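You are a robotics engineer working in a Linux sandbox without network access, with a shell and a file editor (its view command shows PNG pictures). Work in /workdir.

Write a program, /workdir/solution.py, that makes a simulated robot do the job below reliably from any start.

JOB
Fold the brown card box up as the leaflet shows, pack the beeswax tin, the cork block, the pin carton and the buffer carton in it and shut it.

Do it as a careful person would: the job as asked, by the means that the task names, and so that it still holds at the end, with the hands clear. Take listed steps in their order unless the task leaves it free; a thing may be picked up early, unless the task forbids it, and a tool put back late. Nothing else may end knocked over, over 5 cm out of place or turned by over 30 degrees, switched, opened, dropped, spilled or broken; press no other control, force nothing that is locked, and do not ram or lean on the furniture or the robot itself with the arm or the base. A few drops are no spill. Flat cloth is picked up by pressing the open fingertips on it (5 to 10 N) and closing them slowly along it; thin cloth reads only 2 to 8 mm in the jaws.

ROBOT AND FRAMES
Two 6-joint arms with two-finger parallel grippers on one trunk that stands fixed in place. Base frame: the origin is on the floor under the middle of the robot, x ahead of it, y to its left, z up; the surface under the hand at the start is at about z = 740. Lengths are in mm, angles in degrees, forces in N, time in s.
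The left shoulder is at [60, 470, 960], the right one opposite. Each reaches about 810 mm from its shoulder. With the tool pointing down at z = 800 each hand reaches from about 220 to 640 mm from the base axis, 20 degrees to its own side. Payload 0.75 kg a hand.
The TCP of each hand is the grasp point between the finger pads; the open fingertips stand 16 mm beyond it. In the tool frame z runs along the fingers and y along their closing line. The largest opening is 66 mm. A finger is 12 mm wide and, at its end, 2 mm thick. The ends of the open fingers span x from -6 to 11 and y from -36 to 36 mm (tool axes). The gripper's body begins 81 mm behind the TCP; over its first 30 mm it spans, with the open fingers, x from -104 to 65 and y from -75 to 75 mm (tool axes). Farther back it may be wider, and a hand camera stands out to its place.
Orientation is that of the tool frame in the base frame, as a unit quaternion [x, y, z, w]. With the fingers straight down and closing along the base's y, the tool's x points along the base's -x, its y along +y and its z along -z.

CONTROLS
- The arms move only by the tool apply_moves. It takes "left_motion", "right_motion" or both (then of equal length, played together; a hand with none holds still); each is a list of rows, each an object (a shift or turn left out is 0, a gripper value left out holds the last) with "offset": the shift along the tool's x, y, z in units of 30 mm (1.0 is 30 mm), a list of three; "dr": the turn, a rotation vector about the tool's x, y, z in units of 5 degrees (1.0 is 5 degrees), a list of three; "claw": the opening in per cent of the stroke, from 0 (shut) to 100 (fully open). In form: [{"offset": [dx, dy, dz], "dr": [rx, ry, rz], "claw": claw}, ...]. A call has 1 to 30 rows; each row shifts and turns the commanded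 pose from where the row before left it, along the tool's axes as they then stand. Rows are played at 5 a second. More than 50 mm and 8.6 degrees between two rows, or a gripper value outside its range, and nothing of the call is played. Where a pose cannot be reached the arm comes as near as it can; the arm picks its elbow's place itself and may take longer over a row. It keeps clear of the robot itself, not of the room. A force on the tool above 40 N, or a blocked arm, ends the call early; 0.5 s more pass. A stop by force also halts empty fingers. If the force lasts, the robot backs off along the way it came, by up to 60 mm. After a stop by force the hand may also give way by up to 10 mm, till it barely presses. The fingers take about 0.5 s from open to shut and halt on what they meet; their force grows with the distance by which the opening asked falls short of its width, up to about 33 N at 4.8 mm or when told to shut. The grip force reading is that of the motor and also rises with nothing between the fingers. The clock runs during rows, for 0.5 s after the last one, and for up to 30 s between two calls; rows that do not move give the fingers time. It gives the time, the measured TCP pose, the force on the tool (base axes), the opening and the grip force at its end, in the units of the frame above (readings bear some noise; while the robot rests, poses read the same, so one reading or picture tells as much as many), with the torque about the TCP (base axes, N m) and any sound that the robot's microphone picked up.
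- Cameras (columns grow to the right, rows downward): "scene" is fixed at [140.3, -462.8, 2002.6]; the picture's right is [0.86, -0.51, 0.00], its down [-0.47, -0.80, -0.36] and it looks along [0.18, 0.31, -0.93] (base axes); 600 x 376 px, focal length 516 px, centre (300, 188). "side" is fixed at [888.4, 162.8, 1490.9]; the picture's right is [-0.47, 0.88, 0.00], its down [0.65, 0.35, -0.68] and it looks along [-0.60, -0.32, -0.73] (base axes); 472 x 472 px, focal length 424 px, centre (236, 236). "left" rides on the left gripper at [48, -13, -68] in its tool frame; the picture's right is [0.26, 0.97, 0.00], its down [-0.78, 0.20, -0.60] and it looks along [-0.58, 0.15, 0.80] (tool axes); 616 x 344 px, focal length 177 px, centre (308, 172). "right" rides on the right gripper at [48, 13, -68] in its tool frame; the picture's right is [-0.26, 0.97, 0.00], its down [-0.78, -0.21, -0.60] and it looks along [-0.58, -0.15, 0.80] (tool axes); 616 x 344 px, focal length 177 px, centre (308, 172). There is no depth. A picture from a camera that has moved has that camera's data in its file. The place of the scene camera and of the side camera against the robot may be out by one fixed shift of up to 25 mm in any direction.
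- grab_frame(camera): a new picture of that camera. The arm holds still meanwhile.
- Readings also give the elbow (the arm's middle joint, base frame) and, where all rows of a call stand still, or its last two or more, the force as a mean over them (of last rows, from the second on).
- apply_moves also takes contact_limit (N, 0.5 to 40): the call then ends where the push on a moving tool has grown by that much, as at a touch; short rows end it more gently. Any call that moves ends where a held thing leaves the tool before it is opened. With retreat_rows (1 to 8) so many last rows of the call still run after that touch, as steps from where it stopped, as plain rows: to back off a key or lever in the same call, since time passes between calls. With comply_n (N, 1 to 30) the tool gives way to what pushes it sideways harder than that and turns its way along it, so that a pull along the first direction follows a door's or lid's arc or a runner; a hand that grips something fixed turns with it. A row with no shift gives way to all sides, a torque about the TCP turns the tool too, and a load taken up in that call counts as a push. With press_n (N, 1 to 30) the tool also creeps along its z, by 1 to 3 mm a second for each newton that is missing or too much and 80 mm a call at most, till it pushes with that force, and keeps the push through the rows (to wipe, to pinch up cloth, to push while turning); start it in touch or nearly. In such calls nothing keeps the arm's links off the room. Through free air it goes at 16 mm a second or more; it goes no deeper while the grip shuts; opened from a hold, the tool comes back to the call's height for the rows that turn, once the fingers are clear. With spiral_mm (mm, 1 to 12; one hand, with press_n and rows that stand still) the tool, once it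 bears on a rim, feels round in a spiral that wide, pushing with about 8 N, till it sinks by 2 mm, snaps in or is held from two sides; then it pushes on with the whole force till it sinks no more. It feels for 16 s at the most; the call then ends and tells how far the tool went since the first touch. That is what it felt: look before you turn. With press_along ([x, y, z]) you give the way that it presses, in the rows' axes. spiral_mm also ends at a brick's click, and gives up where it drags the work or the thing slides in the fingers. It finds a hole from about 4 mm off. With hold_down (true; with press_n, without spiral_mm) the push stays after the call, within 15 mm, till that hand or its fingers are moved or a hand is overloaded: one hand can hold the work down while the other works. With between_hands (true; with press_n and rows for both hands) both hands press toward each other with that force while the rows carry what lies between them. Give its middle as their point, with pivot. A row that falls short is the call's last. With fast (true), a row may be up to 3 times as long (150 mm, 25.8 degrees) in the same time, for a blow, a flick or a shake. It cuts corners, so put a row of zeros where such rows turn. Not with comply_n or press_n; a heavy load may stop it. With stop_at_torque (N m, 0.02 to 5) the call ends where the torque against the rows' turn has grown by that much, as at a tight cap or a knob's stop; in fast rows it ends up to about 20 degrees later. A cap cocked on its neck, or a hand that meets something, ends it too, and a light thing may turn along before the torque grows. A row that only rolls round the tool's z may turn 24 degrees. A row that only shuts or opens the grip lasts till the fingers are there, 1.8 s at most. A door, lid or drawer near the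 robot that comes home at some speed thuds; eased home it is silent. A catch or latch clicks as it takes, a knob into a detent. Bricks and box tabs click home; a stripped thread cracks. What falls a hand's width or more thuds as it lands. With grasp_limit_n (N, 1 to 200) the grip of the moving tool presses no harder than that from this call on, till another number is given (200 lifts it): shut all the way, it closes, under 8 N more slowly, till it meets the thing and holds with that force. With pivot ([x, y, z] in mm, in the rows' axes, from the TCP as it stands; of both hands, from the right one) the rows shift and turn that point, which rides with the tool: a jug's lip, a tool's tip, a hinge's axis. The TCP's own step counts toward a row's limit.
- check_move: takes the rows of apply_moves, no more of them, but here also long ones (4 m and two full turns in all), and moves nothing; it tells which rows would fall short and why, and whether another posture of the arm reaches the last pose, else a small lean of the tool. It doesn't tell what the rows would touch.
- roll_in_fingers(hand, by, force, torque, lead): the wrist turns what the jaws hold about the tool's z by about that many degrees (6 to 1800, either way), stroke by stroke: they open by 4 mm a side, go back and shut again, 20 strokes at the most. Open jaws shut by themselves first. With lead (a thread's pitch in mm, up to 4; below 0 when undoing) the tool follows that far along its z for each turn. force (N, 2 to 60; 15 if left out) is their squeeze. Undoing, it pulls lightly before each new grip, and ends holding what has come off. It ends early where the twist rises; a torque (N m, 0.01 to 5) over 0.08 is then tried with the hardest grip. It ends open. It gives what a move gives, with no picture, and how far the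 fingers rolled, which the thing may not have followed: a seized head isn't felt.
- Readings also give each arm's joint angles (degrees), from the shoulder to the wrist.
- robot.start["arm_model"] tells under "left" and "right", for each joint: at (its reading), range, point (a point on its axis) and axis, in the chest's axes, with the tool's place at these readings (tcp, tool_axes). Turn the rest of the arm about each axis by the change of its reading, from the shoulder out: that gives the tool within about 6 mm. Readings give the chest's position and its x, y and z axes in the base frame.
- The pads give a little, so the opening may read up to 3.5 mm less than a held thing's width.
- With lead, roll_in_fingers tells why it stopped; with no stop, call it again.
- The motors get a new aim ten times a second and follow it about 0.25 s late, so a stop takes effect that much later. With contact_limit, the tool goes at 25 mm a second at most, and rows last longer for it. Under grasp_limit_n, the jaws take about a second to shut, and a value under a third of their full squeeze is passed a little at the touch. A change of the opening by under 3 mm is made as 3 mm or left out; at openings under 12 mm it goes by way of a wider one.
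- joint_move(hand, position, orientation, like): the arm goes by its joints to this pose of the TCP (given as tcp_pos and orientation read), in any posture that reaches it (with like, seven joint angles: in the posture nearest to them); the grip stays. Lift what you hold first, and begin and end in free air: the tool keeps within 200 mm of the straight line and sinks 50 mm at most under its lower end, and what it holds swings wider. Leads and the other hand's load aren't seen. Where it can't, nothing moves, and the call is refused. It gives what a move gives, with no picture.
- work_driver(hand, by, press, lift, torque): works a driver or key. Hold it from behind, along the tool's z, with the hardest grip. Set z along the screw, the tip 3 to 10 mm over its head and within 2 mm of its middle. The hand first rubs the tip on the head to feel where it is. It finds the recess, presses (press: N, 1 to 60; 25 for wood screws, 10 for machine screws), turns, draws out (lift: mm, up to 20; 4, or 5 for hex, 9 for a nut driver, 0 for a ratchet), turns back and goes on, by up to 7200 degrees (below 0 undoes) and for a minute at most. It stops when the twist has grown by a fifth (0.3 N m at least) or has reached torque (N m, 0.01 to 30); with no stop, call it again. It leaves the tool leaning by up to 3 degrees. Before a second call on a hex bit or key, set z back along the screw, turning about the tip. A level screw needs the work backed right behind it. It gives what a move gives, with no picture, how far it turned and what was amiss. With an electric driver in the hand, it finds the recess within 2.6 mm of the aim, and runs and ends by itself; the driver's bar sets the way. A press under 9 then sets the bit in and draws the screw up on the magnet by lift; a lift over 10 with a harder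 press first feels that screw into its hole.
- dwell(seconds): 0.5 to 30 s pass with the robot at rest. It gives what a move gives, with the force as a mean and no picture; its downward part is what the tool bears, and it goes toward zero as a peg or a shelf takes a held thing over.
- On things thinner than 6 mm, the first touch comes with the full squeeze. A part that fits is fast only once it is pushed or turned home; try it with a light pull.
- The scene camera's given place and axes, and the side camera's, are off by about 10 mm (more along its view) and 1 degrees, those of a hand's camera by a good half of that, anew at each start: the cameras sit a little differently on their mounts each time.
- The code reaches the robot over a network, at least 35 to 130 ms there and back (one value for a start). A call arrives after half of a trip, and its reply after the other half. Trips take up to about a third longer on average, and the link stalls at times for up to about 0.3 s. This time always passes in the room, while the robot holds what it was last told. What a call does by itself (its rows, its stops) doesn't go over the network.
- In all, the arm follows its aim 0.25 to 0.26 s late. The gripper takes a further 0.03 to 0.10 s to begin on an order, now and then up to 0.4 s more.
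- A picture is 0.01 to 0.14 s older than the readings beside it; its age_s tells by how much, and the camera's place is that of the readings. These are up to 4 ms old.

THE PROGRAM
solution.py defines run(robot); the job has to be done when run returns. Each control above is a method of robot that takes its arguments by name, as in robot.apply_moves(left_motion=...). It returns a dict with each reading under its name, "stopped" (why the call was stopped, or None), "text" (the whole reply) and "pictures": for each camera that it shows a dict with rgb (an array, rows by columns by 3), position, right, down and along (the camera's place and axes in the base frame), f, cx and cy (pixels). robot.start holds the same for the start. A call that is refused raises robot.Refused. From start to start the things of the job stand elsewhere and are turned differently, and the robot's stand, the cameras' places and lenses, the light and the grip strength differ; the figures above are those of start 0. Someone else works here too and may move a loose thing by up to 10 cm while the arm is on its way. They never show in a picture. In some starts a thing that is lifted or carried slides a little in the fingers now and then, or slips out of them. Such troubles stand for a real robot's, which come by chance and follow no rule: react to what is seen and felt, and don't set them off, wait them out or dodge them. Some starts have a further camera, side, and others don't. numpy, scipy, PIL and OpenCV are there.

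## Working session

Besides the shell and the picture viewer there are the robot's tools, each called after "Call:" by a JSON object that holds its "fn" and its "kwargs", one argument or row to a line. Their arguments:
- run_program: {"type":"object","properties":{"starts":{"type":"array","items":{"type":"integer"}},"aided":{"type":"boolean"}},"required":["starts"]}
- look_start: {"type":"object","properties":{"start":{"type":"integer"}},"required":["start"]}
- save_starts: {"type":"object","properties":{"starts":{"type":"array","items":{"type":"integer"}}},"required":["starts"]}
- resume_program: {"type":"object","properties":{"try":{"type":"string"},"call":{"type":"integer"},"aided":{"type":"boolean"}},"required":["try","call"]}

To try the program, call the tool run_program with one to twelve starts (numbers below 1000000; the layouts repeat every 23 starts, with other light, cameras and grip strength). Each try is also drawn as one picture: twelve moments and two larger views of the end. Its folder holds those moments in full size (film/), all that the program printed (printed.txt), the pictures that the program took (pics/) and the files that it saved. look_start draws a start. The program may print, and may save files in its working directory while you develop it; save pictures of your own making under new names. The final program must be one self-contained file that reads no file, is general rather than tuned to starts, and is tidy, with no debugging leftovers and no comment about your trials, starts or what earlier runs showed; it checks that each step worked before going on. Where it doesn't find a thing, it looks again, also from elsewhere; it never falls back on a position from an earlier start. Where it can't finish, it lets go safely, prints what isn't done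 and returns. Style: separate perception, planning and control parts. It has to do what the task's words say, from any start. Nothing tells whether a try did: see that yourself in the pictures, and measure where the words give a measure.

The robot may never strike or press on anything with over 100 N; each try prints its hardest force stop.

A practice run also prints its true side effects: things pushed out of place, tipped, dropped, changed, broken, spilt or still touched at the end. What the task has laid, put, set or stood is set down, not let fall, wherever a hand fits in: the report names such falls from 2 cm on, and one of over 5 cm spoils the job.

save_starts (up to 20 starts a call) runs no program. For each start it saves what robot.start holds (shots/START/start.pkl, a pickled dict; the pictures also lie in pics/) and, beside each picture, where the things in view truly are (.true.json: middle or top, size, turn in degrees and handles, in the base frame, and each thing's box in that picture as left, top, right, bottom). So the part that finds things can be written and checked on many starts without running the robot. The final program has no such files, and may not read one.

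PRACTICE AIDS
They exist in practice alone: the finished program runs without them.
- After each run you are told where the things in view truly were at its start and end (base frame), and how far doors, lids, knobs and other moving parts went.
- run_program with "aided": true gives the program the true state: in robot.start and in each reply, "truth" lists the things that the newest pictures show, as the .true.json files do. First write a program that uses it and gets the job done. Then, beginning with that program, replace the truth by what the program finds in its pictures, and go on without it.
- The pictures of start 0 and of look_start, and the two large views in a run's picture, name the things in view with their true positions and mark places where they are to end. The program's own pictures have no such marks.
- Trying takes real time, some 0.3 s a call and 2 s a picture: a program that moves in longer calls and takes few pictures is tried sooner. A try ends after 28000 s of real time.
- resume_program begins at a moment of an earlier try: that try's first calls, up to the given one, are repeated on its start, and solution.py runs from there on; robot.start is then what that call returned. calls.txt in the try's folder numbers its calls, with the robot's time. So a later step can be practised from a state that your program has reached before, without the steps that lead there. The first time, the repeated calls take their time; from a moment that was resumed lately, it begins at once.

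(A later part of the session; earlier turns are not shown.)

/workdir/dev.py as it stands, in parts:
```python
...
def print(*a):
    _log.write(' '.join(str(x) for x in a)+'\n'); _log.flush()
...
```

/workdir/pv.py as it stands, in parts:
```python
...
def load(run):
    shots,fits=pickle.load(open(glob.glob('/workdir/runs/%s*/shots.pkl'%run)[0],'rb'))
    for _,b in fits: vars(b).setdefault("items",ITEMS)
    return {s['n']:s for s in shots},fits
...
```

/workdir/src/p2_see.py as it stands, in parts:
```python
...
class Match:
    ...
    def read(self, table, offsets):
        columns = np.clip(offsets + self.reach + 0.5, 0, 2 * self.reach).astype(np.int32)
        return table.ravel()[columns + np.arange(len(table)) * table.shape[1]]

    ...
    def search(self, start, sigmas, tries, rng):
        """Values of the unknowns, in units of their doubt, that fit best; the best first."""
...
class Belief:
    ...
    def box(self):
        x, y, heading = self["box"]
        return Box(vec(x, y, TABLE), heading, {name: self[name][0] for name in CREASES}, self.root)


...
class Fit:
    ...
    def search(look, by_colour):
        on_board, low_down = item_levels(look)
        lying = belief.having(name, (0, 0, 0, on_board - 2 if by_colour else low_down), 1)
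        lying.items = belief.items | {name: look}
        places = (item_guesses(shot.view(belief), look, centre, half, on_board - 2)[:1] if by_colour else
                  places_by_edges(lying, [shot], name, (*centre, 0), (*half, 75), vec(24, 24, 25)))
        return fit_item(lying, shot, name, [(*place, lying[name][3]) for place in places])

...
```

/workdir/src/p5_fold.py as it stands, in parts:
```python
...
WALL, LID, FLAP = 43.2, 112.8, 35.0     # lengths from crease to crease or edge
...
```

```bash
cd /workdir && cat dv.py; cat > solution.py <<'E'
def run(robot):
    for cam in ("scene", "side", "left", "right"):
        try:
            r = robot.grab_frame(camera=cam)
        except Exception as e:
            print(cam, e)
    print({k: r[k] for k in r if k.endswith(("tcp_pos", "orientation", "force", "width"))})
E
```

```text
"""development harness: logs every call"""
import sys,pickle,os,inspect,glob,traceback,time
sys.path.insert(0,'/workdir/src')
from p8_job import *
np.set_printoptions(precision=1,suppress=True,linewidth=200)
SHORT={'left side':'LS','right side':'RS','left front ear':'LFE','right front ear':'RFE','left back ear':'LBE','right back ear':'RBE','front wall':'FW','wall top':'WT','inner wall':'IW','back wall':'BW','lid':'LID','flap':'FLAP','left wing':'LW','right wing':'RW'}
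TN={n:'brown card box '+n.replace(' wing',' lid wing').replace('flap','lid flap') for n in CREASES}
_log=open('log.txt','w')
def log(*a):
    _log.write(' '.join(str(x) for x in a)+'\n'); _log.flush()
def f(v,n=0): return '('+','.join('%.*f'%(n,x) for x in v).replace('-0,','0,')+')'
def trueplace(T):
    b=T.get('brown card box')
    if not b: return None
    if b['tilt']>20 and TN['back wall'] in T:
        t=T[TN['back wall']]; y=-unit(vec(*t['axis'][:2],0)); x=np.cross(y,EZ); return vec(*(vec(*t['pivot'][:2])-61.5*x[:2]),np.degrees(np.arctan2(x[1],x[0])))
    return vec(*b['centre'][:2],wrap(b['yaw']+90,180))
DROPS={}
class Spy:
    def __init__(s,robot,n0=0):
        s.r=robot; s.start=dict(robot.start); s.Refused=robot.Refused; s.n=n0; s.T={}; s.job=None; s.old={}; s.npic=0
        if 'arm_model' not in s.start: s.start['arm_model']=pickle.load(open('/workdir/shots/0/start.pkl','rb'))['arm_model']
        s.upd(s.start)
    def upd(s,r): s.T.update({t['name']:t for t in r.get('truth',[])})
    def state(s):
        new={}; b=s.T.get('brown card box')
        if b: new['box']='%.0f,%.0f,%.0f'%tuple(trueplace(s.T))+('/t%g'%b['tilt'] if b['tilt'] else '')
        for k,v in SHORT.items():
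            if TN[k] in s.T: new[v]=round(s.T[TN[k]]['now'])
        for k in ITEMS:
            if k in s.T: t=s.T[k]; new[k.split()[0]]='%g,%g,%g/y%g'%(*t['centre'],t['yaw'])+('/t%g'%t['tilt'] if t['tilt'] else '')
        ch={k:v for k,v in new.items() if (abs(s.old.get(k,0)-v)>1 if isinstance(v,int) else s.old.get(k)!=v)}
        s.old.update(ch); return ' '.join('%s=%s'%kv for kv in ch.items())
    def __getattr__(s,name):
        fn=getattr(s.r,name)
        def call(**kw):
            fr=[x for x in inspect.stack(0) if re.search('p[4-8]_',x.filename)]; tag='%s:%d'%(fr[0].function[:9],fr[0].lineno) if fr else ''
            drop=None
            if name=='apply_moves' and fr and fr[0].function=='carry':
                item=fr[0].frame.f_locals['name']; opt=fr[0].frame.f_locals['options']
                if DROPS.get(item) and opt.get('step')==DROPS[item][0][0]: drop=DROPS[item].pop(0)[1]
            try:
                if drop is None: r=fn(**kw)
                else:
                    k=[k for k in kw if k.endswith('motion')][0]; rows=kw[k][:max(1,int(len(kw[k])*drop))]
                    r=fn(**{k:rows}); r=fn(**{k:[{'claw':100}]*3}); r=dict(fn(**{k:[{'claw':0}]})); s.n+=2
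                    r['stopped']='the held thing left the tool'; r['text']+='\nstopped in row %d'%len(rows); log('  PRINT DROP',item,drop)
            except s.Refused as e: log('REFUSED',tag,str(e)[:150]); raise
            s.n+=1; s.upd(r); o='#%d %s'%(s.n,tag)
            open('text.txt','a').write('#%d %s\n'%(s.n,r['text']))
            if name=='grab_frame': o+=' pic '+kw['camera']
            else:
                pl=s.job.eyes.place; B=turn(EZ,-pl[2]); c=vec(pl[0],pl[1],740)
                for h in HANDS:
                    if h+'_motion' in kw or kw.get('hand')==h:
                        a=copy.copy(s.job.rig[h]); a.read(r)
                        o+=' %s%s e%s P%s%s'%(h[0].upper(),f(B@(a.tip-c),1),f(B@(a.tip-a.goal.tip),1),f(B@a.push),'' if a.gap>64.5 or a.gap<.5 else ' w%.1f'%a.gap)
                o+=' '+' '.join(l for l in r['text'].split('\n') if l and not l.startswith(('left_','right_','left joints','right joints','time','chest','stops so','stopped')))[:200]
            log(o,'|',s.state(),(r['stopped'] or '')[:160])
            return r
        return call
def develop(robot,resume=None,upto=None,extra=None,drops={},before={}):
    """resume=(run folder prefix, call number)"""
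    DROPS.update(drops); spy=Spy(robot,resume[1] if resume else 0); job=Job(spy); spy.job=job; snaps={}; first=0; fits=[]
    if resume:
        first,arms,eyes,rest,T=pickle.loads(pickle.load(open(glob.glob('/workdir/runs/%s*/snap.pkl'%resume[0])[0],'rb'))[resume[1]])
        job.rig.arms=arms; vars(job.eyes).update(eyes); job.eyes.belief.items=ITEMS; job.packer.stowed=rest.pop('stowed',{}); vars(job).update(rest); spy.T={**T,**spy.T}; job.rig.take(robot.start)
    accept=Lookout.accept; shot=Rig.shot; shots=[]
    def shot2(self,camera):
        x=shot(self,camera); g=x.given; shots.append(dict(n=spy.n,cam=camera,q=x.q,T=dict(spy.T),pic=dict(rgb=g.rgb,position=g.position,right=g.axes[:,0],down=g.axes[:,1],along=g.axes[:,2],f=g.f,cx=g.centre[0]+.5,cy=g.centre[1]+.5))); return x
    def accept2(self,fit):
        accept(self,fit); b=self.belief; tp=trueplace(spy.T)
        log('  '+{'glance':'gl','survey':'FIT'}.get(sys._getframe(1).f_code.co_name,'fit')+' %.0f %.2f %.0f'%(fit.worth,*fit.match.support()),b.root,f(b['box']),'' if tp is None else 'off'+f(b['box']-tp,1),' '.join('%s=%.0f(%+.0f)'%(v,b[k][0],b[k][0]-spy.T.get(TN[k],{}).get('now',0)) for k,v in SHORT.items() if (abs(b[k][0])>4 or abs(spy.T.get(TN[k],{}).get('now',0))>4) and not (b.latched and k in LATCHED) and not set(ITEMS)&set(fit.match.parts)),
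            ' '.join('%s %.2f/%.0f %s'%(k.split()[0],*fit.match.support([k]),f(b[k]-np.r_[spy.T[k]['centre'][:2],b[k][2]-wrap(b[k][2]-spy.T[k]['yaw'],180),spy.T[k]['centre'][2]+9],1)) for k in ITEMS if k in fit.match.parts and k in spy.T))
        fits.append((spy.n,b.shifted()))
    import p8_job; p8_job.print=lambda *a:log('  PRINT',*[str(x)[:150] for x in a])
    Lookout.accept=accept2; Rig.shot=shot2; t0=time.time()
    try:
        for i,step in enumerate(job.steps()):
            if i<first: continue
            snaps[spy.n]=pickle.dumps((i,job.rig.arms,{k:v for k,v in vars(job.eyes).items() if k!='rig'},{k:v for k,v in vars(job).items() if k not in('rig','eyes') and not isinstance(v,Worker)}|{'stowed':job.packer.stowed},spy.T))
            log('==',i,step.name,'@',spy.n,'t=%.0f real=%.0f'%(job.rig.reading['time'],time.time()-t0),f(job.site) if i==1 else '')
            if upto is not None and i>=upto: break
            if i in before: before[i](job)
            try: job.attempt(step)
            except Failed as e:
                if not drops: raise
                log('== FAILED',e)
        else: log('== DONE @',spy.n)
        if extra: extra(job)
    except Failed as e: log('== FAILED',e)
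    except Exception: log('== CRASH',traceback.format_exc())
    finally: pickle.dump(snaps,open('snap.pkl','wb')); pickle.dump((shots,fits),open('shots.pkl','wb'))
```

Call:
{"fn": "resume_program", "kwargs": {
  "try": "113_start18280",
  "call": 129,
  "aided": true
}}

```text
start 18280: the program ran to its end; ended at 393 s after 4 calls; force stops 0; side effects: care box right side is still touched; care box left side is still touched; picture: runs/114_start18280/film.png
truly, at the start (base frame, mm): brown card box middle [319.0, -54.0, 741.0], turned -85.0 degrees; beeswax tin middle [325.0, 183.0, 758.0], turned 134.0 degrees; brown card box inside top [321.0, -54.0, 743.0], turned -85.0 degrees; cork block middle [385.0, 240.0, 758.0], turned 142.0 degrees; pin carton middle [312.0, -390.0, 758.0], turned 54.0 degrees; buffer carton middle [384.0, -433.0, 758.0], turned 65.0 degrees; brown card box left side middle [308.0, 74.0, 741.0], turned to 0.0 degrees (shut 90.0, open 0.0); brown card box left front ear middle [223.0, 67.0, 741.0], turned to -0.0 degrees (shut 90.0, open 0.0); brown card box front wall middle [236.0, -61.0, 741.0], turned to -0.0 degrees (shut 90.0, open 0.0); brown card box right back ear middle [412.0, -174.0, 741.0], turned to 0.0 degrees (shut 90.0, open 0.0); brown card box wall top middle [211.0, -63.0, 741.0], turned to -0.0 degrees (shut 90.0, open 0.0); brown card box right side middle [330.0, -182.0, 741.0], turned to 0.0 degrees (shut 90.0, open 0.0); brown card box left back ear middle [391.0, 80.0, 741.0], turned to 0.0 degrees (shut 90.0, open 0.0); brown card box inner wall middle [187.0, -65.0, 741.0], turned to -0.0 degrees (shut 90.0, open 0.0); spare goods board middle [354.0, -415.0, 744.0], turned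 59.0 degrees; brown card box back wall middle [402.0, -47.0, 741.0], turned to -0.0 degrees (shut 90.0, open 0.0)
truly, at the end (base frame, mm): brown card box middle [405.0, -40.0, 803.0], turned -86.0 degrees; beeswax tin middle [325.0, 183.0, 758.0], turned 134.0 degrees; brown card box inside top [403.0, -40.0, 805.0], turned -86.0 degrees; cork block middle [385.0, 240.0, 758.0], turned 142.0 degrees; pin carton middle [312.0, -390.0, 758.0], turned 54.0 degrees; buffer carton middle [384.0, -433.0, 758.0], turned 65.0 degrees; brown card box right side middle [392.0, -153.0, 803.0], turned to 77.2 degrees (shut 90.0, open 0.0); brown card box left side middle [375.0, 69.0, 803.0], turned to 78.4 degrees (shut 90.0, open 0.0); brown card box right front ear middle [384.0, -127.0, 745.0], turned to 89.4 degrees (shut 90.0, open 0.0); brown card box left front ear middle [371.0, 42.0, 745.0], turned to 89.4 degrees (shut 90.0, open 0.0); brown card box left back ear middle [378.0, 74.0, 885.0], turned to -12.5 degrees (shut 90.0, open 0.0); brown card box right back ear middle [397.0, -162.0, 884.0], turned to -23.4 degrees (shut 90.0, open 0.0); brown card box front wall middle [382.0, -42.0, 741.0], turned to 89.2 degrees (shut 90.0, open 0.0); brown card box wall top middle [358.0, -44.0, 742.0], turned to 1.4 degrees (shut 90.0, open 0.0); brown card box inner wall middle [333.0, -45.0, 743.0], turned to 1.4 degrees (shut 90.0, open 0.0); brown card box back wall middle [415.0, -39.0, 884.0], turned to -24.8 degrees (shut 90.0, open 0.0)
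truly, parts that move: brown card box left side turns from 90 (shut) to 0 (open) degrees: 0 at the start, 0 to 145.9 on the way, 78.4 at the end; brown card box left front ear turns from 90 (shut) to 0 (open) degrees: -0 at the start, -27.7 to 146.7 on the way, 89.4 at the end; brown card box front wall turns from 90 (shut) to 0 (open) degrees: -0 at the start, -0 to 89.2 on the way, 89.2 at the end; brown card box right back ear turns from 90 (shut) to 0 (open) degrees: 0 at the start, -47.2 to 0.1 on the way, -23.4 at the end; brown card box wall top turns from 90 (shut) to 0 (open) degrees: -0 at the start, -0 to 2.8 on the way, 1.4 at the end; brown card box right side turns from 90 (shut) to 0 (open) degrees: 0 at the start, 0 to 151.1 on the way, 77.2 at the end; brown card box left back ear turns from 90 (shut) to 0 (open) degrees: 0 at the start, -27.7 to 0.1 on the way, -12.5 at the end; brown card box inner wall turns from 90 (shut) to 0 (open) degrees: -0 at the start, -0 to 1.4 on the way, 1.4 at the end
{}
```

```bash
cd /workdir && python3 - <<'E'
import glob,re
rows=[]
for p in sorted(glob.glob('runs/*/log.txt')):
    n=int(p.split('/')[1].split('_')[0])
    if n<85: continue
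    t=open(p).read()
    m=re.search(r'== 6 fold the front wall up.*?(?=== 7|\Z)',t,re.S)
    if not m: continue
    s=m.group(0)
    bw=re.findall(r' BW=(-?\d+)(?!\d*\()',s); lid=re.findall(r' LID=(-?\d+)(?!\d*\()',s); box=re.findall(r'box=(\S+)',s)
    fit=re.findall(r'FIT (-?\d+) (\S+)',s)
    if bw or box: print(p.split('/')[1],'BW',','.join(bw),'LID',','.join(lid),box[-1] if box else '',fit[-1] if fit else '')
E
```

```text
085_start23 BW 3,0 LID  356,-36,1 ('127', '0.65')
085_start24 BW  LID  353,-55,-1/t3 ('118', '0.64')
085_start25 BW  LID  354,-37,-1 ('133', '0.68')
085_start26 BW 2,0 LID  348,-35,-4 ('155', '0.72')
087_start23 BW  LID  358,-44,1 ('130', '0.66')
087_start27 BW  LID  355,-93,1 ('132', '0.65')
087_start28 BW  LID  349,-43,-4 ('116', '0.63')
087_start29 BW -2,2,0 LID  349,-77,-5 ('140', '0.69')
087_start30 BW  LID  355,-44,-1 ('143', '0.69')
087_start31 BW  LID  351,2,-4 ('133', '0.66')
087_start32 BW  LID  353,-55,2 ('137', '0.69')
087_start33 BW  LID  362,-31,-5/t2 ('132', '0.67')
088_start23 BW  LID  356,-45,2 ('129', '0.66')
088_start29 BW -2,2 LID  356,-78,-4/t2 ('129', '0.66')
088_start31 BW  LID  351,3,-3 ('135', '0.66')
088_start33 BW 2 LID  362,-37,-1/t3 ('129', '0.67')
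088_start34 BW  LID  359,25,5 ('131', '0.67')
088_start35 BW  LID  353,-36,0 ('144', '0.68')
088_start36 BW  LID  355,-83,3 ('143', '0.72')
088_start37 BW  LID  349,-108,1 ('114', '0.60')
090_start44 BW  LID  354,-50,5 ('147', '0.72')
090_start45 BW  LID  354,-23,0 ('122', '0.64')
096_start42 BW  LID  368,-15,1 ('150', '0.73')
096_start46 BW  LID  357,-56,2 ('117', '0.65')
096_start55 BW  LID  352,-54,2 ('131', '0.67')
102_start4601 BW  LID  358,-70,1/t3 ('105', '0.60')
105_start105380 BW  LID  353,-39,2 ('147', '0.71')
105_start109255 BW  LID  346,-40,-1 ('125', '0.67')
105_start129619 BW  LID  356,-93,4/t2 ('135', '0.70')
105_start56593 BW  LID  354,-85,2 ('121', '0.63')
105_start630400 BW  LID  356,-62,3 ('141', '0.70')
105_start639973 BW  LID  353,-110,-3 ('116', '0.62')
105_start653721 BW  LID  349,-108,6 ('129', '0.66')
105_start764945 BW  LID  356,8,6 ('126', '0.65')
105_start807812 BW -2,2,0 LID  347,-83,-5 ('135', '0.69')
105_start87502 BW 2 LID  360,-53,1/t2 ('130', '0.67')
105_start878517 BW  LID  350,-44,1 ('144', '0.72')
110_start136800 BW  LID  367,-15,3 ('131', '0.68')
110_start141940 BW  LID  354,-45,0 ('151', '0.73')
110_start227448 BW  LID  354,-59,2/t2 ('135', '0.69')
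110_start323691 BW  LID  352,-30,-3 ('147', '0.72')
110_start362843 BW  LID  350,-35,4/t3 ('125', '0.64')
110_start488175 BW  LID  357,-45,4 ('116', '0.60')
110_start551272 BW  LID  349,-8,-4 ('150', '0.72')
110_start595196 BW  LID  353,-35,-1 ('129', '0.66')
110_start830688 BW  LID  350,-22,3 ('130', '0.66')
110_start89170 BW  LID  352,-14,-1 ('151', '0.71')
110_start981229 BW  LID  349,-41,-3 ('128', '0.66')
```

```bash
cd /workdir && ls runs/114_start18280/pics; python3 - <<'E'
import cv2,numpy as np,glob
P=sorted(glob.glob('/workdir/runs/114_start18280/pics/*.png'))[-4:]
ims=[cv2.resize(cv2.imread(p),None,fx=470/cv2.imread(p).shape[0],fy=470/cv2.imread(p).shape[0]) for p in P]
w=max(i.shape[1] for i in ims); ims=[np.pad(i,((0,470-i.shape[0]),(0,w-i.shape[1]),(0,0))) for i in ims]
while len(ims)<4: ims.append(0*ims[0])
cv2.imwrite('/workdir/v/a.png',np.vstack([np.hstack(ims[:2]),np.hstack(ims[2:])]))
E
```

```text
158_scene.json
158_scene.png
159_side.json
159_side.png
160_left.json
160_left.png
161_right.json
161_right.png
```

View /workdir/v/a.png

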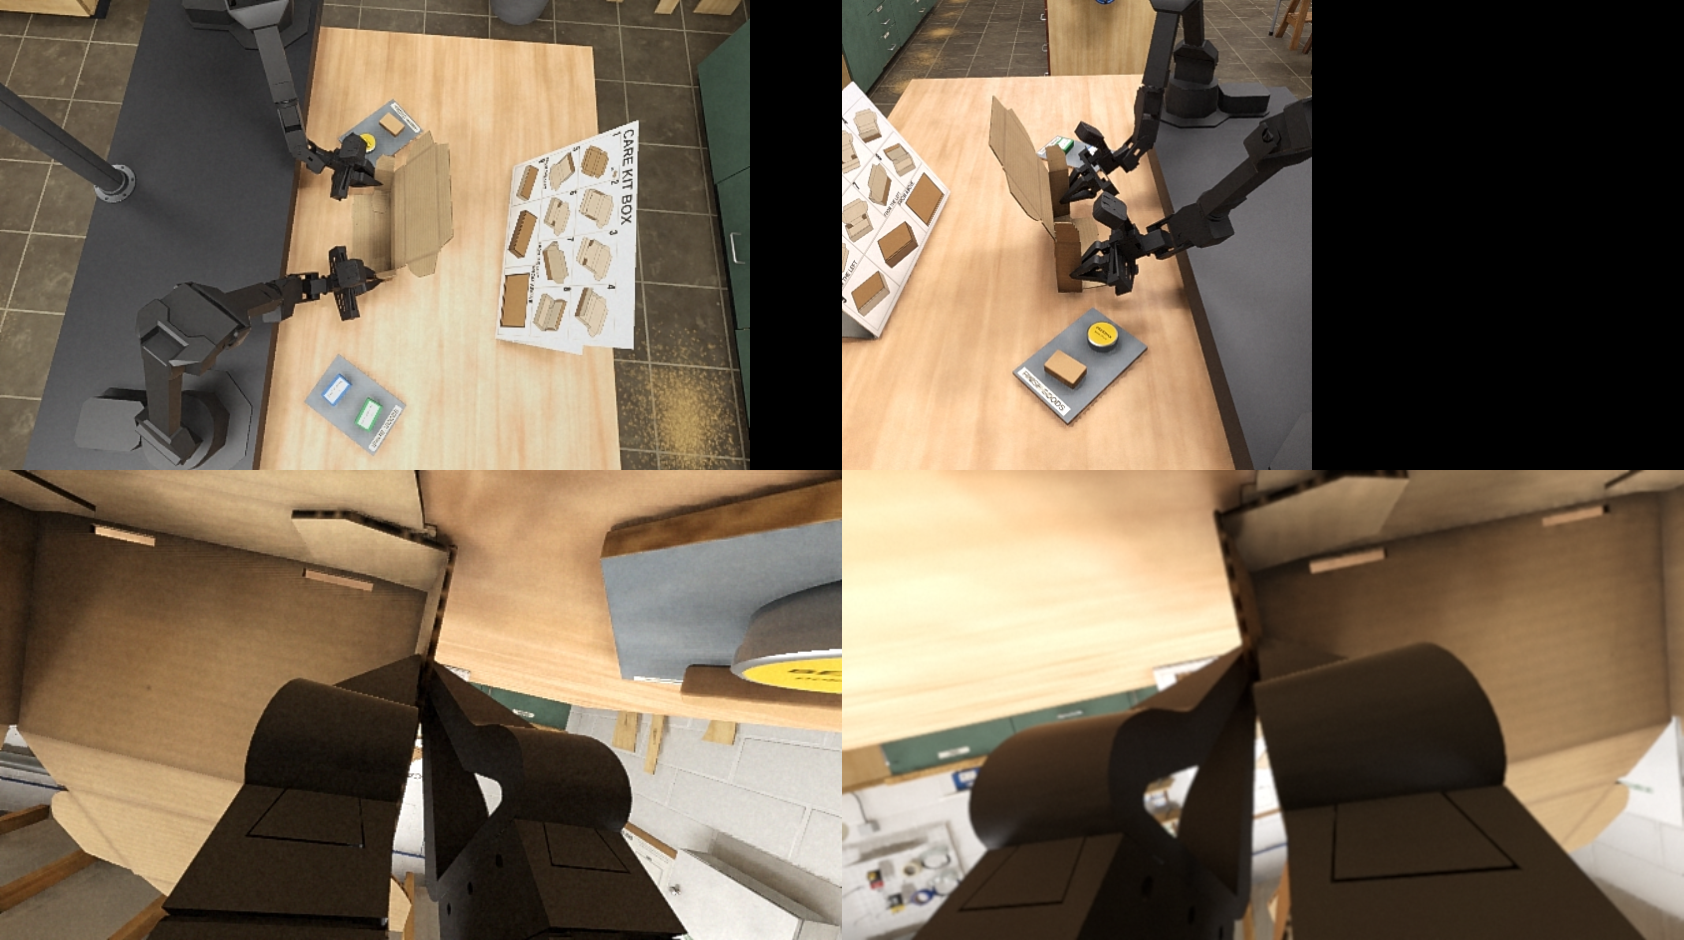

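Call:
{"fn": "resume_program", "kwargs": {
  "try": "113_start18280",
  "call": 125,
  "aided": true
}}

```text
start 18280: the program ran to its end; ended at 352 s after 4 calls; force stops 0; side effects: care box right side is still touched; care box left side is still touched; picture: runs/115_start18280/film.png
truly, at the start (base frame, mm): brown card box middle [319.0, -54.0, 741.0], turned -85.0 degrees; beeswax tin middle [325.0, 183.0, 758.0], turned 134.0 degrees; brown card box inside top [321.0, -54.0, 743.0], turned -85.0 degrees; cork block middle [385.0, 240.0, 758.0], turned 142.0 degrees; pin carton middle [312.0, -390.0, 758.0], turned 54.0 degrees; buffer carton middle [384.0, -433.0, 758.0], turned 65.0 degrees; brown card box left side middle [308.0, 74.0, 741.0], turned to 0.0 degrees (shut 90.0, open 0.0); brown card box left front ear middle [223.0, 67.0, 741.0], turned to -0.0 degrees (shut 90.0, open 0.0); brown card box front wall middle [236.0, -61.0, 741.0], turned to -0.0 degrees (shut 90.0, open 0.0); brown card box right back ear middle [412.0, -174.0, 741.0], turned to 0.0 degrees (shut 90.0, open 0.0); brown card box wall top middle [211.0, -63.0, 741.0], turned to -0.0 degrees (shut 90.0, open 0.0); brown card box right side middle [330.0, -182.0, 741.0], turned to 0.0 degrees (shut 90.0, open 0.0); brown card box left back ear middle [391.0, 80.0, 741.0], turned to 0.0 degrees (shut 90.0, open 0.0); brown card box inner wall middle [187.0, -65.0, 741.0], turned to -0.0 degrees (shut 90.0, open 0.0); spare goods board middle [354.0, -415.0, 744.0], turned 59.0 degrees; brown card box back wall middle [402.0, -47.0, 741.0], turned to -0.0 degrees (shut 90.0, open 0.0)
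truly, at the end (base frame, mm): brown card box middle [340.0, -39.0, 742.0], turned -85.0 degrees; beeswax tin middle [325.0, 183.0, 758.0], turned 134.0 degrees; brown card box inside top [342.0, -39.0, 743.0], turned -85.0 degrees; cork block middle [385.0, 240.0, 758.0], turned 142.0 degrees; pin carton middle [312.0, -390.0, 758.0], turned 54.0 degrees; buffer carton middle [384.0, -433.0, 758.0], turned 65.0 degrees; brown card box right side middle [350.0, -149.0, 763.0], turned to 77.6 degrees (shut 90.0, open 0.0); brown card box left side middle [331.0, 72.0, 763.0], turned to 77.9 degrees (shut 90.0, open 0.0); brown card box right front ear middle [288.0, -128.0, 768.0], turned to 87.0 degrees (shut 90.0, open 0.0); brown card box left front ear middle [274.0, 40.0, 768.0], turned to 87.3 degrees (shut 90.0, open 0.0); brown card box left back ear middle [412.0, 84.0, 762.0], turned to -12.5 degrees (shut 90.0, open 0.0); brown card box right back ear middle [431.0, -152.0, 761.0], turned to -23.4 degrees (shut 90.0, open 0.0); brown card box front wall middle [257.0, -46.0, 742.0], turned to 0.2 degrees (shut 90.0, open 0.0); brown card box back wall middle [423.0, -32.0, 742.0], turned to -0.1 degrees (shut 90.0, open 0.0); finish goods board middle [360.0, 216.0, 744.0], turned 134.0 degrees; brown card box wall top middle [232.0, -48.0, 742.0], turned to -0.0 degrees (shut 90.0, open 0.0)
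truly, parts that move: brown card box left side turns from 90 (shut) to 0 (open) degrees: 0 at the start, 0 to 145.9 on the way, 77.9 at the end; brown card box left front ear turns from 90 (shut) to 0 (open) degrees: -0 at the start, -27.7 to 146.7 on the way, 87.3 at the end; brown card box front wall turns from 90 (shut) to 0 (open) degrees: -0 at the start, -0 to 0.2 on the way, 0.2 at the end; brown card box right back ear turns from 90 (shut) to 0 (open) degrees: 0 at the start, -47.2 to 0.1 on the way, -23.4 at the end; brown card box wall top turns from 90 (shut) to 0 (open) degrees: -0 at the start, -0 to -0 on the way, -0 at the end; brown card box right side turns from 90 (shut) to 0 (open) degrees: 0 at the start, 0 to 151.1 on the way, 77.6 at the end; brown card box left back ear turns from 90 (shut) to 0 (open) degrees: 0 at the start, -27.7 to 0.1 on the way, -12.5 at the end; brown card box inner wall turns from 90 (shut) to 0 (open) degrees: -0 at the start, -0 to -0 on the way, -0 at the end
{}
```

Call:
{"fn": "resume_program", "kwargs": {
  "try": "113_start18280",
  "call": 126,
  "aided": true
}}

```text
start 18280: the program ran to its end; ended at 358 s after 4 calls; force stops 0; side effects: care box right side is still touched; care box left side is still touched; picture: runs/116_start18280/film.png
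truly, at the start (base frame, mm): brown card box middle [319.0, -54.0, 741.0], turned -85.0 degrees; beeswax tin middle [325.0, 183.0, 758.0], turned 134.0 degrees; brown card box inside top [321.0, -54.0, 743.0], turned -85.0 degrees; cork block middle [385.0, 240.0, 758.0], turned 142.0 degrees; pin carton middle [312.0, -390.0, 758.0], turned 54.0 degrees; buffer carton middle [384.0, -433.0, 758.0], turned 65.0 degrees; brown card box left side middle [308.0, 74.0, 741.0], turned to 0.0 degrees (shut 90.0, open 0.0); brown card box left front ear middle [223.0, 67.0, 741.0], turned to -0.0 degrees (shut 90.0, open 0.0); brown card box front wall middle [236.0, -61.0, 741.0], turned to -0.0 degrees (shut 90.0, open 0.0); brown card box right back ear middle [412.0, -174.0, 741.0], turned to 0.0 degrees (shut 90.0, open 0.0); brown card box wall top middle [211.0, -63.0, 741.0], turned to -0.0 degrees (shut 90.0, open 0.0); brown card box right side middle [330.0, -182.0, 741.0], turned to 0.0 degrees (shut 90.0, open 0.0); brown card box left back ear middle [391.0, 80.0, 741.0], turned to 0.0 degrees (shut 90.0, open 0.0); brown card box inner wall middle [187.0, -65.0, 741.0], turned to -0.0 degrees (shut 90.0, open 0.0); spare goods board middle [354.0, -415.0, 744.0], turned 59.0 degrees; brown card box back wall middle [402.0, -47.0, 741.0], turned to -0.0 degrees (shut 90.0, open 0.0)
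truly, at the end (base frame, mm): brown card box middle [442.0, -39.0, 801.0], turned -85.0 degrees; beeswax tin middle [325.0, 183.0, 758.0], turned 134.0 degrees; brown card box inside top [441.0, -39.0, 803.0], turned -85.0 degrees; cork block middle [385.0, 240.0, 758.0], turned 142.0 degrees; pin carton middle [312.0, -390.0, 758.0], turned 54.0 degrees; buffer carton middle [384.0, -433.0, 758.0], turned 65.0 degrees; brown card box right side middle [432.0, -151.0, 809.0], turned to 78.5 degrees (shut 90.0, open 0.0); brown card box left side middle [412.0, 70.0, 809.0], turned to 77.5 degrees (shut 90.0, open 0.0); brown card box right front ear middle [404.0, -127.0, 754.0], turned to 86.1 degrees (shut 90.0, open 0.0); brown card box left front ear middle [388.0, 41.0, 755.0], turned to 86.4 degrees (shut 90.0, open 0.0); brown card box left back ear middle [441.0, 78.0, 885.0], turned to -12.5 degrees (shut 90.0, open 0.0); brown card box right back ear middle [463.0, -158.0, 883.0], turned to -23.4 degrees (shut 90.0, open 0.0); brown card box front wall middle [398.0, -43.0, 743.0], turned to 66.5 degrees (shut 90.0, open 0.0); brown card box wall top middle [374.0, -45.0, 741.0], turned to 2.7 degrees (shut 90.0, open 0.0); brown card box inner wall middle [349.0, -47.0, 742.0], turned to 1.4 degrees (shut 90.0, open 0.0); brown card box back wall middle [479.0, -36.0, 874.0], turned to -24.7 degrees (shut 90.0, open 0.0)
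truly, parts that move: brown card box left side turns from 90 (shut) to 0 (open) degrees: 0 at the start, 0 to 77.9 on the way, 77.5 at the end; brown card box left front ear turns from 90 (shut) to 0 (open) degrees: -0 at the start, -0 to 87.3 on the way, 86.4 at the end; brown card box front wall turns from 90 (shut) to 0 (open) degrees: -0 at the start, -0 to 66.5 on the way, 66.5 at the end; brown card box right back ear turns from 90 (shut) to 0 (open) degrees: 0 at the start, -23.4 to 0 on the way, -23.4 at the end; brown card box wall top turns from 90 (shut) to 0 (open) degrees: -0 at the start, -0 to 2.8 on the way, 2.7 at the end; brown card box right side turns from 90 (shut) to 0 (open) degrees: 0 at the start, 0 to 78.7 on the way, 78.5 at the end; brown card box left back ear turns from 90 (shut) to 0 (open) degrees: 0 at the start, -12.5 to 0 on the way, -12.5 at the end; brown card box inner wall turns from 90 (shut) to 0 (open) degrees: -0 at the start, -0 to 1.4 on the way, 1.4 at the end
{}
```

```bash
cd /workdir && python3 - <<'E'
import json,numpy as np,glob
j=json.load(open('runs/114_start18280/pics/158_scene.json')); print(j)
def back(j,u,v,z=740):
    d=np.array(j['along'])+np.array(j['right'])*(u-j['cx'])/j['f']+np.array(j['down'])*(v-j['cy'])/j['f']; p=np.array(j['position']); return p+d*(z-p[2])/d[2]
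print(back(j,398,270),back(j,410,132))
for p in sorted(glob.glob('runs/*_start*')):
    n=int(p.split('/')[1].split('_')[0]); s=int(p.split('start')[1])
    if n>=80 and s%23==18: print(p)
E
./R "upto=7"
```

```text
{'position': [361.7, -320.0, 1741.7], 'right': [0.9971, 0.0757, 0.0], 'down': [0.0731, -0.9624, -0.2615], 'along': [-0.0198, 0.2607, -0.9652], 'f': 347.2, 'cx': 300.0, 'cy': 188.0, 'age_s': 0.073}
[ 633.74380903 -266.57520439  740.        ] [670.24554383 157.40646447 740.        ]
runs/089_start41
runs/099_start64
runs/110_start362843
runs/113_start18280
runs/114_start18280
runs/115_start18280
runs/116_start18280
```

Call:
{"fn": "run_program", "kwargs": {
  "starts": [18280],
  "aided": true
}}

```text
start 18280: the program ran to its end; ended at 402 s after 136 calls; force stops 0; side effects: none; picture: runs/117_start18280/film.png
truly, at the start (base frame, mm): brown card box middle [319.0, -54.0, 741.0], turned -85.0 degrees; beeswax tin middle [325.0, 183.0, 758.0], turned 134.0 degrees; brown card box inside top [321.0, -54.0, 743.0], turned -85.0 degrees; cork block middle [385.0, 240.0, 758.0], turned 142.0 degrees; pin carton middle [312.0, -390.0, 758.0], turned 54.0 degrees; buffer carton middle [384.0, -433.0, 758.0], turned 65.0 degrees; brown card box left side middle [308.0, 74.0, 741.0], turned to 0.0 degrees (shut 90.0, open 0.0); brown card box left front ear middle [223.0, 67.0, 741.0], turned to -0.0 degrees (shut 90.0, open 0.0); brown card box front wall middle [236.0, -61.0, 741.0], turned to -0.0 degrees (shut 90.0, open 0.0); brown card box right back ear middle [412.0, -174.0, 741.0], turned to 0.0 degrees (shut 90.0, open 0.0); brown card box wall top middle [211.0, -63.0, 741.0], turned to -0.0 degrees (shut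 90.0, open 0.0); brown card box right side middle [330.0, -182.0, 741.0], turned to 0.0 degrees (shut 90.0, open 0.0); brown card box left back ear middle [391.0, 80.0, 741.0], turned to 0.0 degrees (shut 90.0, open 0.0); brown card box inner wall middle [187.0, -65.0, 741.0], turned to -0.0 degrees (shut 90.0, open 0.0); spare goods board middle [354.0, -415.0, 744.0], turned 59.0 degrees; brown card box back wall middle [402.0, -47.0, 741.0], turned to -0.0 degrees (shut 90.0, open 0.0)
truly, at the end (base frame, mm): brown card box middle [350.0, -37.0, 750.0], turned -85.0 degrees; beeswax tin middle [325.0, 183.0, 758.0], turned 134.0 degrees; brown card box inside top [351.0, -37.0, 752.0], turned -85.0 degrees; cork block middle [385.0, 240.0, 758.0], turned 142.0 degrees; pin carton middle [312.0, -390.0, 758.0], turned 54.0 degrees; buffer carton middle [384.0, -433.0, 758.0], turned 65.0 degrees; brown card box left back ear middle [418.0, 83.0, 782.0], turned to -15.8 degrees (shut 90.0, open 0.0); brown card box right side middle [356.0, -143.0, 771.0], turned to 90.6 degrees (shut 90.0, open 0.0); brown card box right back ear middle [436.0, -147.0, 782.0], turned to -25.7 degrees (shut 90.0, open 0.0); brown card box left side middle [337.0, 69.0, 771.0], turned to 88.5 degrees (shut 90.0, open 0.0); brown card box right front ear middle [295.0, -121.0, 763.0], turned to 87.5 degrees (shut 90.0, open 0.0); brown card box left front ear middle [281.0, 37.0, 764.0], turned to 87.2 degrees (shut 90.0, open 0.0); finish goods board middle [360.0, 216.0, 744.0], turned 134.0 degrees; brown card box left lid wing middle [502.0, 95.0, 748.0], turned to 0.0 degrees (shut 90.0, open 0.0); brown card box back wall middle [432.0, -30.0, 756.0], turned to -14.6 degrees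 (shut 90.0, open 0.0); brown card box inner wall middle [237.0, -47.0, 790.0], turned to 1.3 degrees (shut 90.0, open 0.0)
truly, parts that move: brown card box left side turns from 90 (shut) to 0 (open) degrees: 0 at the start, 0 to 147.6 on the way, 88.5 at the end; brown card box left front ear turns from 90 (shut) to 0 (open) degrees: -0 at the start, -32.9 to 146.6 on the way, 87.2 at the end; brown card box front wall turns from 90 (shut) to 0 (open) degrees: -0 at the start, -0 to 88.4 on the way, 49.6 at the end; brown card box right back ear turns from 90 (shut) to 0 (open) degrees: 0 at the start, -49.2 to 0.1 on the way, -25.7 at the end; brown card box wall top turns from 90 (shut) to 0 (open) degrees: -0 at the start, -0 to 2.5 on the way, 1.3 at the end; brown card box right side turns from 90 (shut) to 0 (open) degrees: 0 at the start, 0 to 151.6 on the way, 90.6 at the end; brown card box left back ear turns from 90 (shut) to 0 (open) degrees: 0 at the start, -32.9 to 0.1 on the way, -15.8 at the end; brown card box inner wall turns from 90 (shut) to 0 (open) degrees: -0 at the start, -0 to 1.4 on the way, 1.3 at the end
```

```bash
cd /workdir && sed -n '/== 5/,$p' runs/117_start18280/log.txt | cut -c1-260; echo; sed -n '/== 6/,/== 7/p' runs/110_start362843/log.txt | cut -c1-260; grep '== 1' runs/117_start18280/log.txt runs/110_start362843/log.txt | head -3
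```

```text
== 5 fold the right front ear in @ 102 t=265 real=195 
#103 approach:37 L(21.8,51.2,92.5) e(1.8,3.2,4.5) P(3,-3,1) w3.8 R(-74.5,-125.4,104.1) e(17.2,-1.5,11.0) P(-1,0,-2) w44.8  |  
#104 approach:37 L(20.2,47.2,87.3) e(0.2,-0.8,-0.7) P(1,-2,-1) R(-90.9,-125.3,92.6) e(0.8,-1.4,-0.5) P(-1,-1,-1) w39.1  |  
#105 hand_shot:126 pic left |  
#106 hand_shot:126 pic right |  
  gl 106 0.67 253 base (341,-42,4) off(2.4,-4.2,-0.8) LS=86(+1) RS=87(+0) LFE=87(+0) RFE=-26(-0) LBE=-16(-1) RBE=-25(+0) 
#107 hold_down:45 L(18.8,49.2,9.4) e(-1.2,1.2,-1.6) P(0,1,-1)  |  
#108 hold_down:46 L(17.9,49.4,2.0) e(-2.1,1.4,-1.0) P(-2,1,-17)  |  
#109 pinch:50 R(-90.5,-123.3,58.8) e(1.2,0.6,0.7) P(0,-1,-2) w39.1  |  
#110 pinch:51 R(-91.7,-124.1,28.0) e(-0.0,-0.2,-0.0) P(-1,-2,-2) w39.1  |  
#111 take_hold:55 R(-92.0,-124.1,27.3) e(-0.3,-0.1,-0.7) P(-1,0,-8) w1.9  |  
#112 fold_ear:212 R(-27.1,-87.0,30.0) e(0.5,0.3,-0.1) P(-1,-1,8) w1.9  | RFE=146 
#113 fold_ear:213  | box=338,-38,5 
#114 fold_ear:214 R(-56.3,-70.6,30.7) e(-0.4,0.5,-0.1) P(3,3,-3) w1.9  | RFE=93 
#115 let_go:65 R(-56.9,-70.3,91.1) e(-1.0,0.7,0.2) P(0,0,2) w25.8  | RFE=87 
#116 lift:33 L(18.8,46.9,90.7) e(-1.2,-1.1,0.7) P(-1,1,2)  |  
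#117 hover:119 L(29.4,138.5,175.1) e(-0.9,0.3,0.1) P(-3,3,1) R(9.1,-141.8,176.4) e(-0.5,-0.7,1.4) P(-1,0,2)  |  
#118 hand_shot:126 pic left |  
#119 hand_shot:126 pic right |  
  FIT 120 0.64 310 base (341,-42,4) off(2.6,-4.0,-1.0) LS=85(+0) RS=87(+1) LFE=88(+0) RFE=87(+0) LBE=-16(-0) RBE=-26(+0) 
== 6 fold the front wall up @ 119 t=331 real=249 
#120 approach:37 L(-18.3,109.5,107.2) e(-0.3,-1.3,0.2) P(2,0,-1) w35.0 R(-18.4,-109.4,106.1) e(-0.4,1.4,-1.0) P(3,3,-0) w36.1  |  
#121 hand_shot:126 pic left |  
#122 hand_shot:126 pic right |  
  gl 137 0.59 411 base (341,-42,4) off(2.7,-4.0,-1.1) LS=86(+1) RS=87(+1) LFE=87(-0) RFE=87(-0) LBE=-17(-1) RBE=-26(-0) 
#123 pinch:50 L(-18.3,110.9,56.4) e(-0.3,0.0,-0.6) P(-1,0,-2) w35.0 R(-18.4,-110.7,57.4) e(-0.4,0.2,0.4) P(-1,-1,-0) w36.1  |  
#124 pinch:51 L(-17.9,111.9,20.9) e(0.1,1.1,-1.2) P(2,-3,-1) w35.0 R(-19.0,-112.2,19.8) e(-1.0,-1.4,-2.3) P(4,2,-2) w36.1  |  
#125 take_hold:55 L(-17.3,109.1,21.1) e(0.7,-1.8,-0.9) P(1,-1,-3) w1.9 R(-18.2,-111.2,19.7) e(-0.2,-0.3,-2.4) P(3,2,-4) w1.9  | box=338,-39,5 LS=77 RS=78 
#126 tip_up:240 L(77.5,99.7,53.7) e(7.9,-0.8,9.1) P(0,0,-3) w1.9 R(76.9,-119.9,50.6) e(7.3,1.4,5.9) P(1,0,-2) w1.9  | box=402,-42,5/t69 FW=66 WT=2 BW=-24 
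#127 tip_up:240 L(67.8,98.6,47.7) e(-1.8,-1.8,3.0) P(3,-4,-19) w1.9 R(68.8,-121.9,44.4) e(-0.8,-0.6,-0.2) P(-2,0,-12) w1.9  | box=369,-46,5/t88 LFE=89 RFE=89 FW=88 
#128 tip_up:242 L(49.9,101.8,47.6) e(4.3,-0.3,2.9) P(-4,4,-6) w1.9 R(47.3,-118.5,44.9) e(1.7,1.1,0.2) P(-5,-2,-4) w1.9  | box=349,-43,3/t88 LS=79 
#129 tip_up:243  | box=345,-43,3/t88 
#130 tip_up:244 L(-1.5,109.4,34.6) e(5.0,-0.6,10.3) P(2,-3,-1) w1.9 R(-2.4,-111.3,33.9) e(4.1,0.4,9.6) P(2,2,-0) w1.9  | box=358,-37,5/t16 LFE=86 RFE=86 FW=50 
#131 tip_up:244 L(-6.0,109.3,24.4) e(0.4,-0.7,0.1) P(3,-4,-2) w1.9 R(-6.5,-111.0,23.3) e(-0.0,0.7,-1.0) P(4,2,-1) w1.9  | box=350,-38,5/t1 
#132 tip_up:246 L(-4.7,105.4,25.0) e(1.7,0.1,0.3) P(3,-4,-2) w1.9 R(-6.4,-106.1,23.6) e(0.0,0.9,-1.1) P(4,3,-1) w1.9  | box=350,-37,5/t1 LS=91 RS=90 LFE=88 BW=-6 
#133 let_go:65 L(-5.1,105.4,94.8) e(1.4,0.2,0.0) P(-1,1,1) w29.6 R(-6.5,-105.7,93.9) e(-0.1,1.2,-0.8) P(0,0,2) w29.6  | box=350,-37,5/t8 LS=88 RFE=88 BW=-15 
#134 hover:119 L(29.5,137.9,175.5) e(-0.2,-0.3,0.5) P(-4,4,-0) w63.8 R(10.2,-140.9,174.4) e(-0.0,0.2,-0.6) P(-4,-3,0)  |  
#135 hand_shot:126 pic left |  
#136 hand_shot:126 pic right |  
  FIT 64 0.48 308 base (353,-41,4) off(3.2,-3.6,-0.8) LS=92(+3) RS=93(+2) LFE=75(-12) RFE=82(-5) LBE=-9(+7) RBE=-17(+9) FW=38(-12) BW=3(+18) LID=-5(-5) 
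== 7 bend the wall top @ 136 t=402 real=318 

== 6 fold the front wall up @ 120 t=331 real=316 
#121 approach:37 L(-17.0,110.2,106.0) e(1.0,-0.7,-1.1) P(2,-1,-1) w37.0 R(-18.9,-109.8,106.4) e(-0.9,1.1,-0.6) P(4,3,-0) w35.7  |  
#122 hand_shot:126 pic left |  
#123 hand_shot:126 pic right |  
  gl 161 0.63 420 base (342,-39,4) off(2.9,-3.4,-1.4) LS=85(+1) RS=87(+1) LFE=87(-0) RFE=87(-0) LBE=-14(-1) RBE=-15(-0) WT=4(+4) 
#124 pinch:50 L(-18.5,109.9,57.9) e(-0.5,-1.0,0.8) P(0,1,-1) w37.0 R(-18.4,-110.8,55.3) e(-0.4,0.0,-1.7) P(0,0,-2) w35.7  |  
#125 pinch:51 L(-19.0,111.9,20.8) e(-1.0,1.0,-1.3) P(3,-2,-1) w37.0 R(-17.1,-109.8,22.4) e(0.9,1.0,0.4) P(0,1,-1) w35.7  |  
#126 take_hold:55 L(-18.3,111.4,20.7) e(-0.3,0.5,-1.3) P(2,-3,-2) w1.9 R(-16.2,-109.9,21.8) e(1.8,1.0,-0.3) P(0,2,-5) w1.9  | box=339,-35,4 LS=78 RS=78 
#127 tip_up:240 L(76.8,103.8,50.7) e(8.2,2.5,6.1) P(-1,2,-1) w1.9 R(75.0,-117.7,53.6) e(6.4,2.7,9.0) P(0,-1,-2) w1.9  | box=400,-38,5/t70 FW=67 WT=3 IW=2 
#128 tip_up:240 L(68.1,102.8,43.9) e(-0.5,1.5,-0.7) P(1,-2,-16) w1.9 R(68.2,-118.8,45.9) e(-0.4,1.7,1.3) P(4,2,-19) w1.9  | box=368,-41,5/t89 LFE=90 RFE=90 FW=90 WT=1 
#129 tip_up:242 L(46.5,103.2,44.1) e(1.9,0.4,-0.5) P(-3,4,-3) w1.9 R(47.6,-118.5,46.2) e(3.0,0.4,1.6) P(-5,-4,-5) w1.9  | box=348,-42,5/t89 
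#130 tip_up:243  | box=344,-43,6/t90 LS=76 
#131 tip_up:244 L(-4.4,109.9,33.6) e(3.0,-0.3,9.3) P(3,-4,-1) w1.9 R(-1.4,-112.0,35.1) e(6.0,-0.4,10.8) P(3,3,-0) w1.9  | box=359,-35,5/t17 LS=78 LFE=86 RFE=86 FW=51 
#132 tip_up:244 L(-9.1,109.8,24.0) e(-1.7,-0.3,-0.3) P(5,-4,-1) w1.9 R(-6.6,-112.0,24.2) e(0.8,-0.4,-0.0) P(3,2,-0) w1.9  | box=350,-36,5/t3 
#133 tip_up:246 L(-7.8,105.8,24.2) e(-0.3,0.4,-0.5) P(3,-4,-1) w1.9 R(-7.1,-106.7,24.7) e(0.4,0.2,-0.0) P(4,3,-1) w1.9  | box=350,-35,4/t3 LS=91 RS=91 LFE=88 RFE=88 
#134 let_go:65 L(-8.2,106.3,93.3) e(-0.7,1.0,-1.4) P(1,1,2) w29.8 R(-6.9,-105.0,95.6) e(0.6,1.8,0.8) P(1,0,2) w29.8  | LS=88 RS=88 
#135 hover:119 L(30.0,138.0,174.6) e(1.1,-0.4,-0.4) P(-4,4,-0) R(9.5,-141.2,175.9) e(-1.5,-0.2,0.9) P(-4,-3,0)  |  
#136 hand_shot:126 pic left |  
#137 hand_shot:126 pic right |  
  FIT 125 0.64 325 base (353,-39,3) off(2.6,-4.1,-0.8) LS=88(+1) RS=90(+1) LFE=85(-2) RFE=84(-3) LBE=-10(+3) RBE=-12(+3) FW=46(-5) BW=8(+6) 
== 7 bend the wall top @ 137 t=402 real=386 
runs/117_start18280/log.txt:== 1 calibrate @ 8 t=16 real=15 (328,-45,4)
runs/110_start362843/log.txt:== 1 calibrate @ 8 t=18 real=45 (328,-45,4)
runs/110_start362843/log.txt:== 10 fold the right back ear in @ 206 t=593 real=543 
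```

```bash
cd /workdir && cat src/p3_control.py | sed -n '/^class Rig/,$p' | head -150
```

```text
class Rig:
    """Both arms and the cameras. Paths are goals, or lists of them, by hand."""

    def __init__(self, robot):
        self.robot = robot
        self.reading = robot.start
        self.arms = {hand: Arm(hand, robot.start) for hand in HANDS}
        self.clicks = 0

    def __getitem__(self, hand):
        return self.arms[hand]

    def take(self, reading):
        self.reading = reading
        self.clicks += sum(line.count("click") for line in reading["text"].split("\n") if "heard" in line)
        for arm in self.arms.values():
            arm.read(reading)

    def shot(self, camera):
        picture = self.robot.grab_frame(camera=camera)["pictures"][camera]
        if camera in HANDS:
            return Shot(camera, picture, self[camera].chain, self[camera].q)
        return Shot(camera, picture)

    def wait(self, seconds):
        self.take(self.robot.dwell(seconds=seconds))

    def anchor(self, hand):
        """In free air, make the robot's command a known one again."""
        arm = self[hand]
        command = arm.tcp_at(arm.aim - arm.droop(arm.aim) + arm.sag - SAG)
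        try:
            self.take(self.robot.joint_move(
                hand=hand, position=command[0].tolist(),
                orientation=Rotation.from_matrix(command[1]).as_quat().tolist(),
                like=np.insert(np.degrees(arm.aim), 2, 0.0).tolist()))
        except self.robot.Refused:
            return
        arm.command, arm.sag, arm.adrift = command, SAG.copy(), False

    def move(self, paths, step=35.0, swing=6.5, rest=0, carrying=False, **options):
        """Play paths in rows of at most so many mm and degrees, and rest for some rows."""
        paths = {h: p if isinstance(p, list) else [p] for h, p in paths.items()}
        stages = [{hand: path[min(i, len(path) - 1)] for hand, path in paths.items()}
                  for i in range(max(map(len, paths.values())))]
        for _ in range(5):
            held = {hand: arm.goal for hand, arm in self.arms.items() if arm.goal.force.any()}
            left, why = self.play(stages, step, swing, rest, options)
            for hand in paths:
                if self[hand].trail:
                    self[hand].trail += [stage[hand] for stage in stages[:len(stages) - len(left)]]
            if not left:
                return
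            if carrying or "left the tool" not in why:
                break
            stages = [{**held, **stage} for stage in left]
        raise Failed(why)

    def play(self, stages, step, swing, rest, options):
        """Gives the stages that a stop has left unplayed, and its reason."""
        rows, stage_of_row = {hand: [] for hand in stages[0]}, []
        arms = {hand: copy.copy(self[hand]) for hand in rows}
        for i, ends in enumerate(stages + rest * stages[-1:]):
            starts = {hand: arms[hand].goal for hand in ends}
            count = max(arms[hand].steps(end, step, swing) for hand, end in ends.items())
            for k in range(1, count + 1):
                added = add_rows(rows, arms, {h: starts[h].toward(ends[h], k / count) for h in ends})
                stage_of_row += added * [min(i, len(stages) - 1)]
        for hand, arm in arms.items():
            vars(self[hand]).update(vars(arm))
        for i in range(0, len(stage_of_row), 30):
            self.take(self.robot.apply_moves(**{hand + "_motion": rows[hand][i:i + 30] for hand in rows}, **options))
            text = self.reading["text"]
            if self.reading["stopped"] or "out of reach" in text:
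                for arm in self.arms.values():
                    arm.restart()
                row = re.search(r"row (\d+)", text)
                return (stages[stage_of_row[i + (int(row[1]) - 1 if row else 0)]:],
                        self.reading["stopped"] or "a pose was out of reach")
        return [], None

    def place(self, paths, within=2.5, **options):
        """Move through free air and settle on the last goal."""
        self.move(paths, **options)
        for tries in range(3):
            for hand in paths:
                self[hand].learn_sag(again=tries > 0)
            paths = {h: self[h].goal for h in paths if np.linalg.norm(self[h].tip - self[h].goal.tip) > within}
            if tries == 2 or not paths:
                break
            self.move(paths, **options)

    def travel(self, goals, straight=False, **options):
        """Glide through free air; a hand's goal may be a list of goals to pass."""
        self.place({hand: self[hand].glide(*(goal if isinstance(goal, list) else [goal]), straight=straight)
                    for hand, goal in goals.items()}, **{"within": 8.0, **options})


def add_rows(rows, arms, goals):
    """Add as many rows as it takes to command the goals."""
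    ends = {hand: arms[hand].command_for(goal) for hand, goal in goals.items()}
    longest = max(np.linalg.norm(v) for hand in goals for v in arms[hand].way_to(ends[hand]))
    count = int(longest / 1.6) + 1
    for left in range(count, 0, -1):
        for hand, end in ends.items():
            rows[hand].append(arms[hand].row(end, 1 / left, goals[hand].gap))
    return count
```

```bash
cd /workdir && ./R "resume=('117_start18280',119),upto=7,before={6:piece}" "
def piece(job):
    rig=job.rig; mv=rig.move
    def move(paths,**o):
        if o.get('step')==12 and o.get('swing')==4 and len(paths['left'])>15:
            n=len(paths['left'])
            for i in range(0,n,2):
                mv({h:p[i:i+2] for h,p in paths.items()},**o)
                if i<12: rig.robot.grab_frame(camera='side')
        else: mv(paths,**o)
    rig.move=move
"; cat solution.py
```

```text
import sys; sys.path.insert(0,'/workdir')
from dv import *

def piece(job):
    rig=job.rig; mv=rig.move
    def move(paths,**o):
        if o.get('step')==12 and o.get('swing')==4 and len(paths['left'])>15:
            n=len(paths['left'])
            for i in range(0,n,2):
                mv({h:p[i:i+2] for h,p in paths.items()},**o)
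                if i<12: rig.robot.grab_frame(camera='side')
        else: mv(paths,**o)
    rig.move=move

def run(robot): develop(robot,resume=('117_start18280',119),upto=7,before={6:piece})
```

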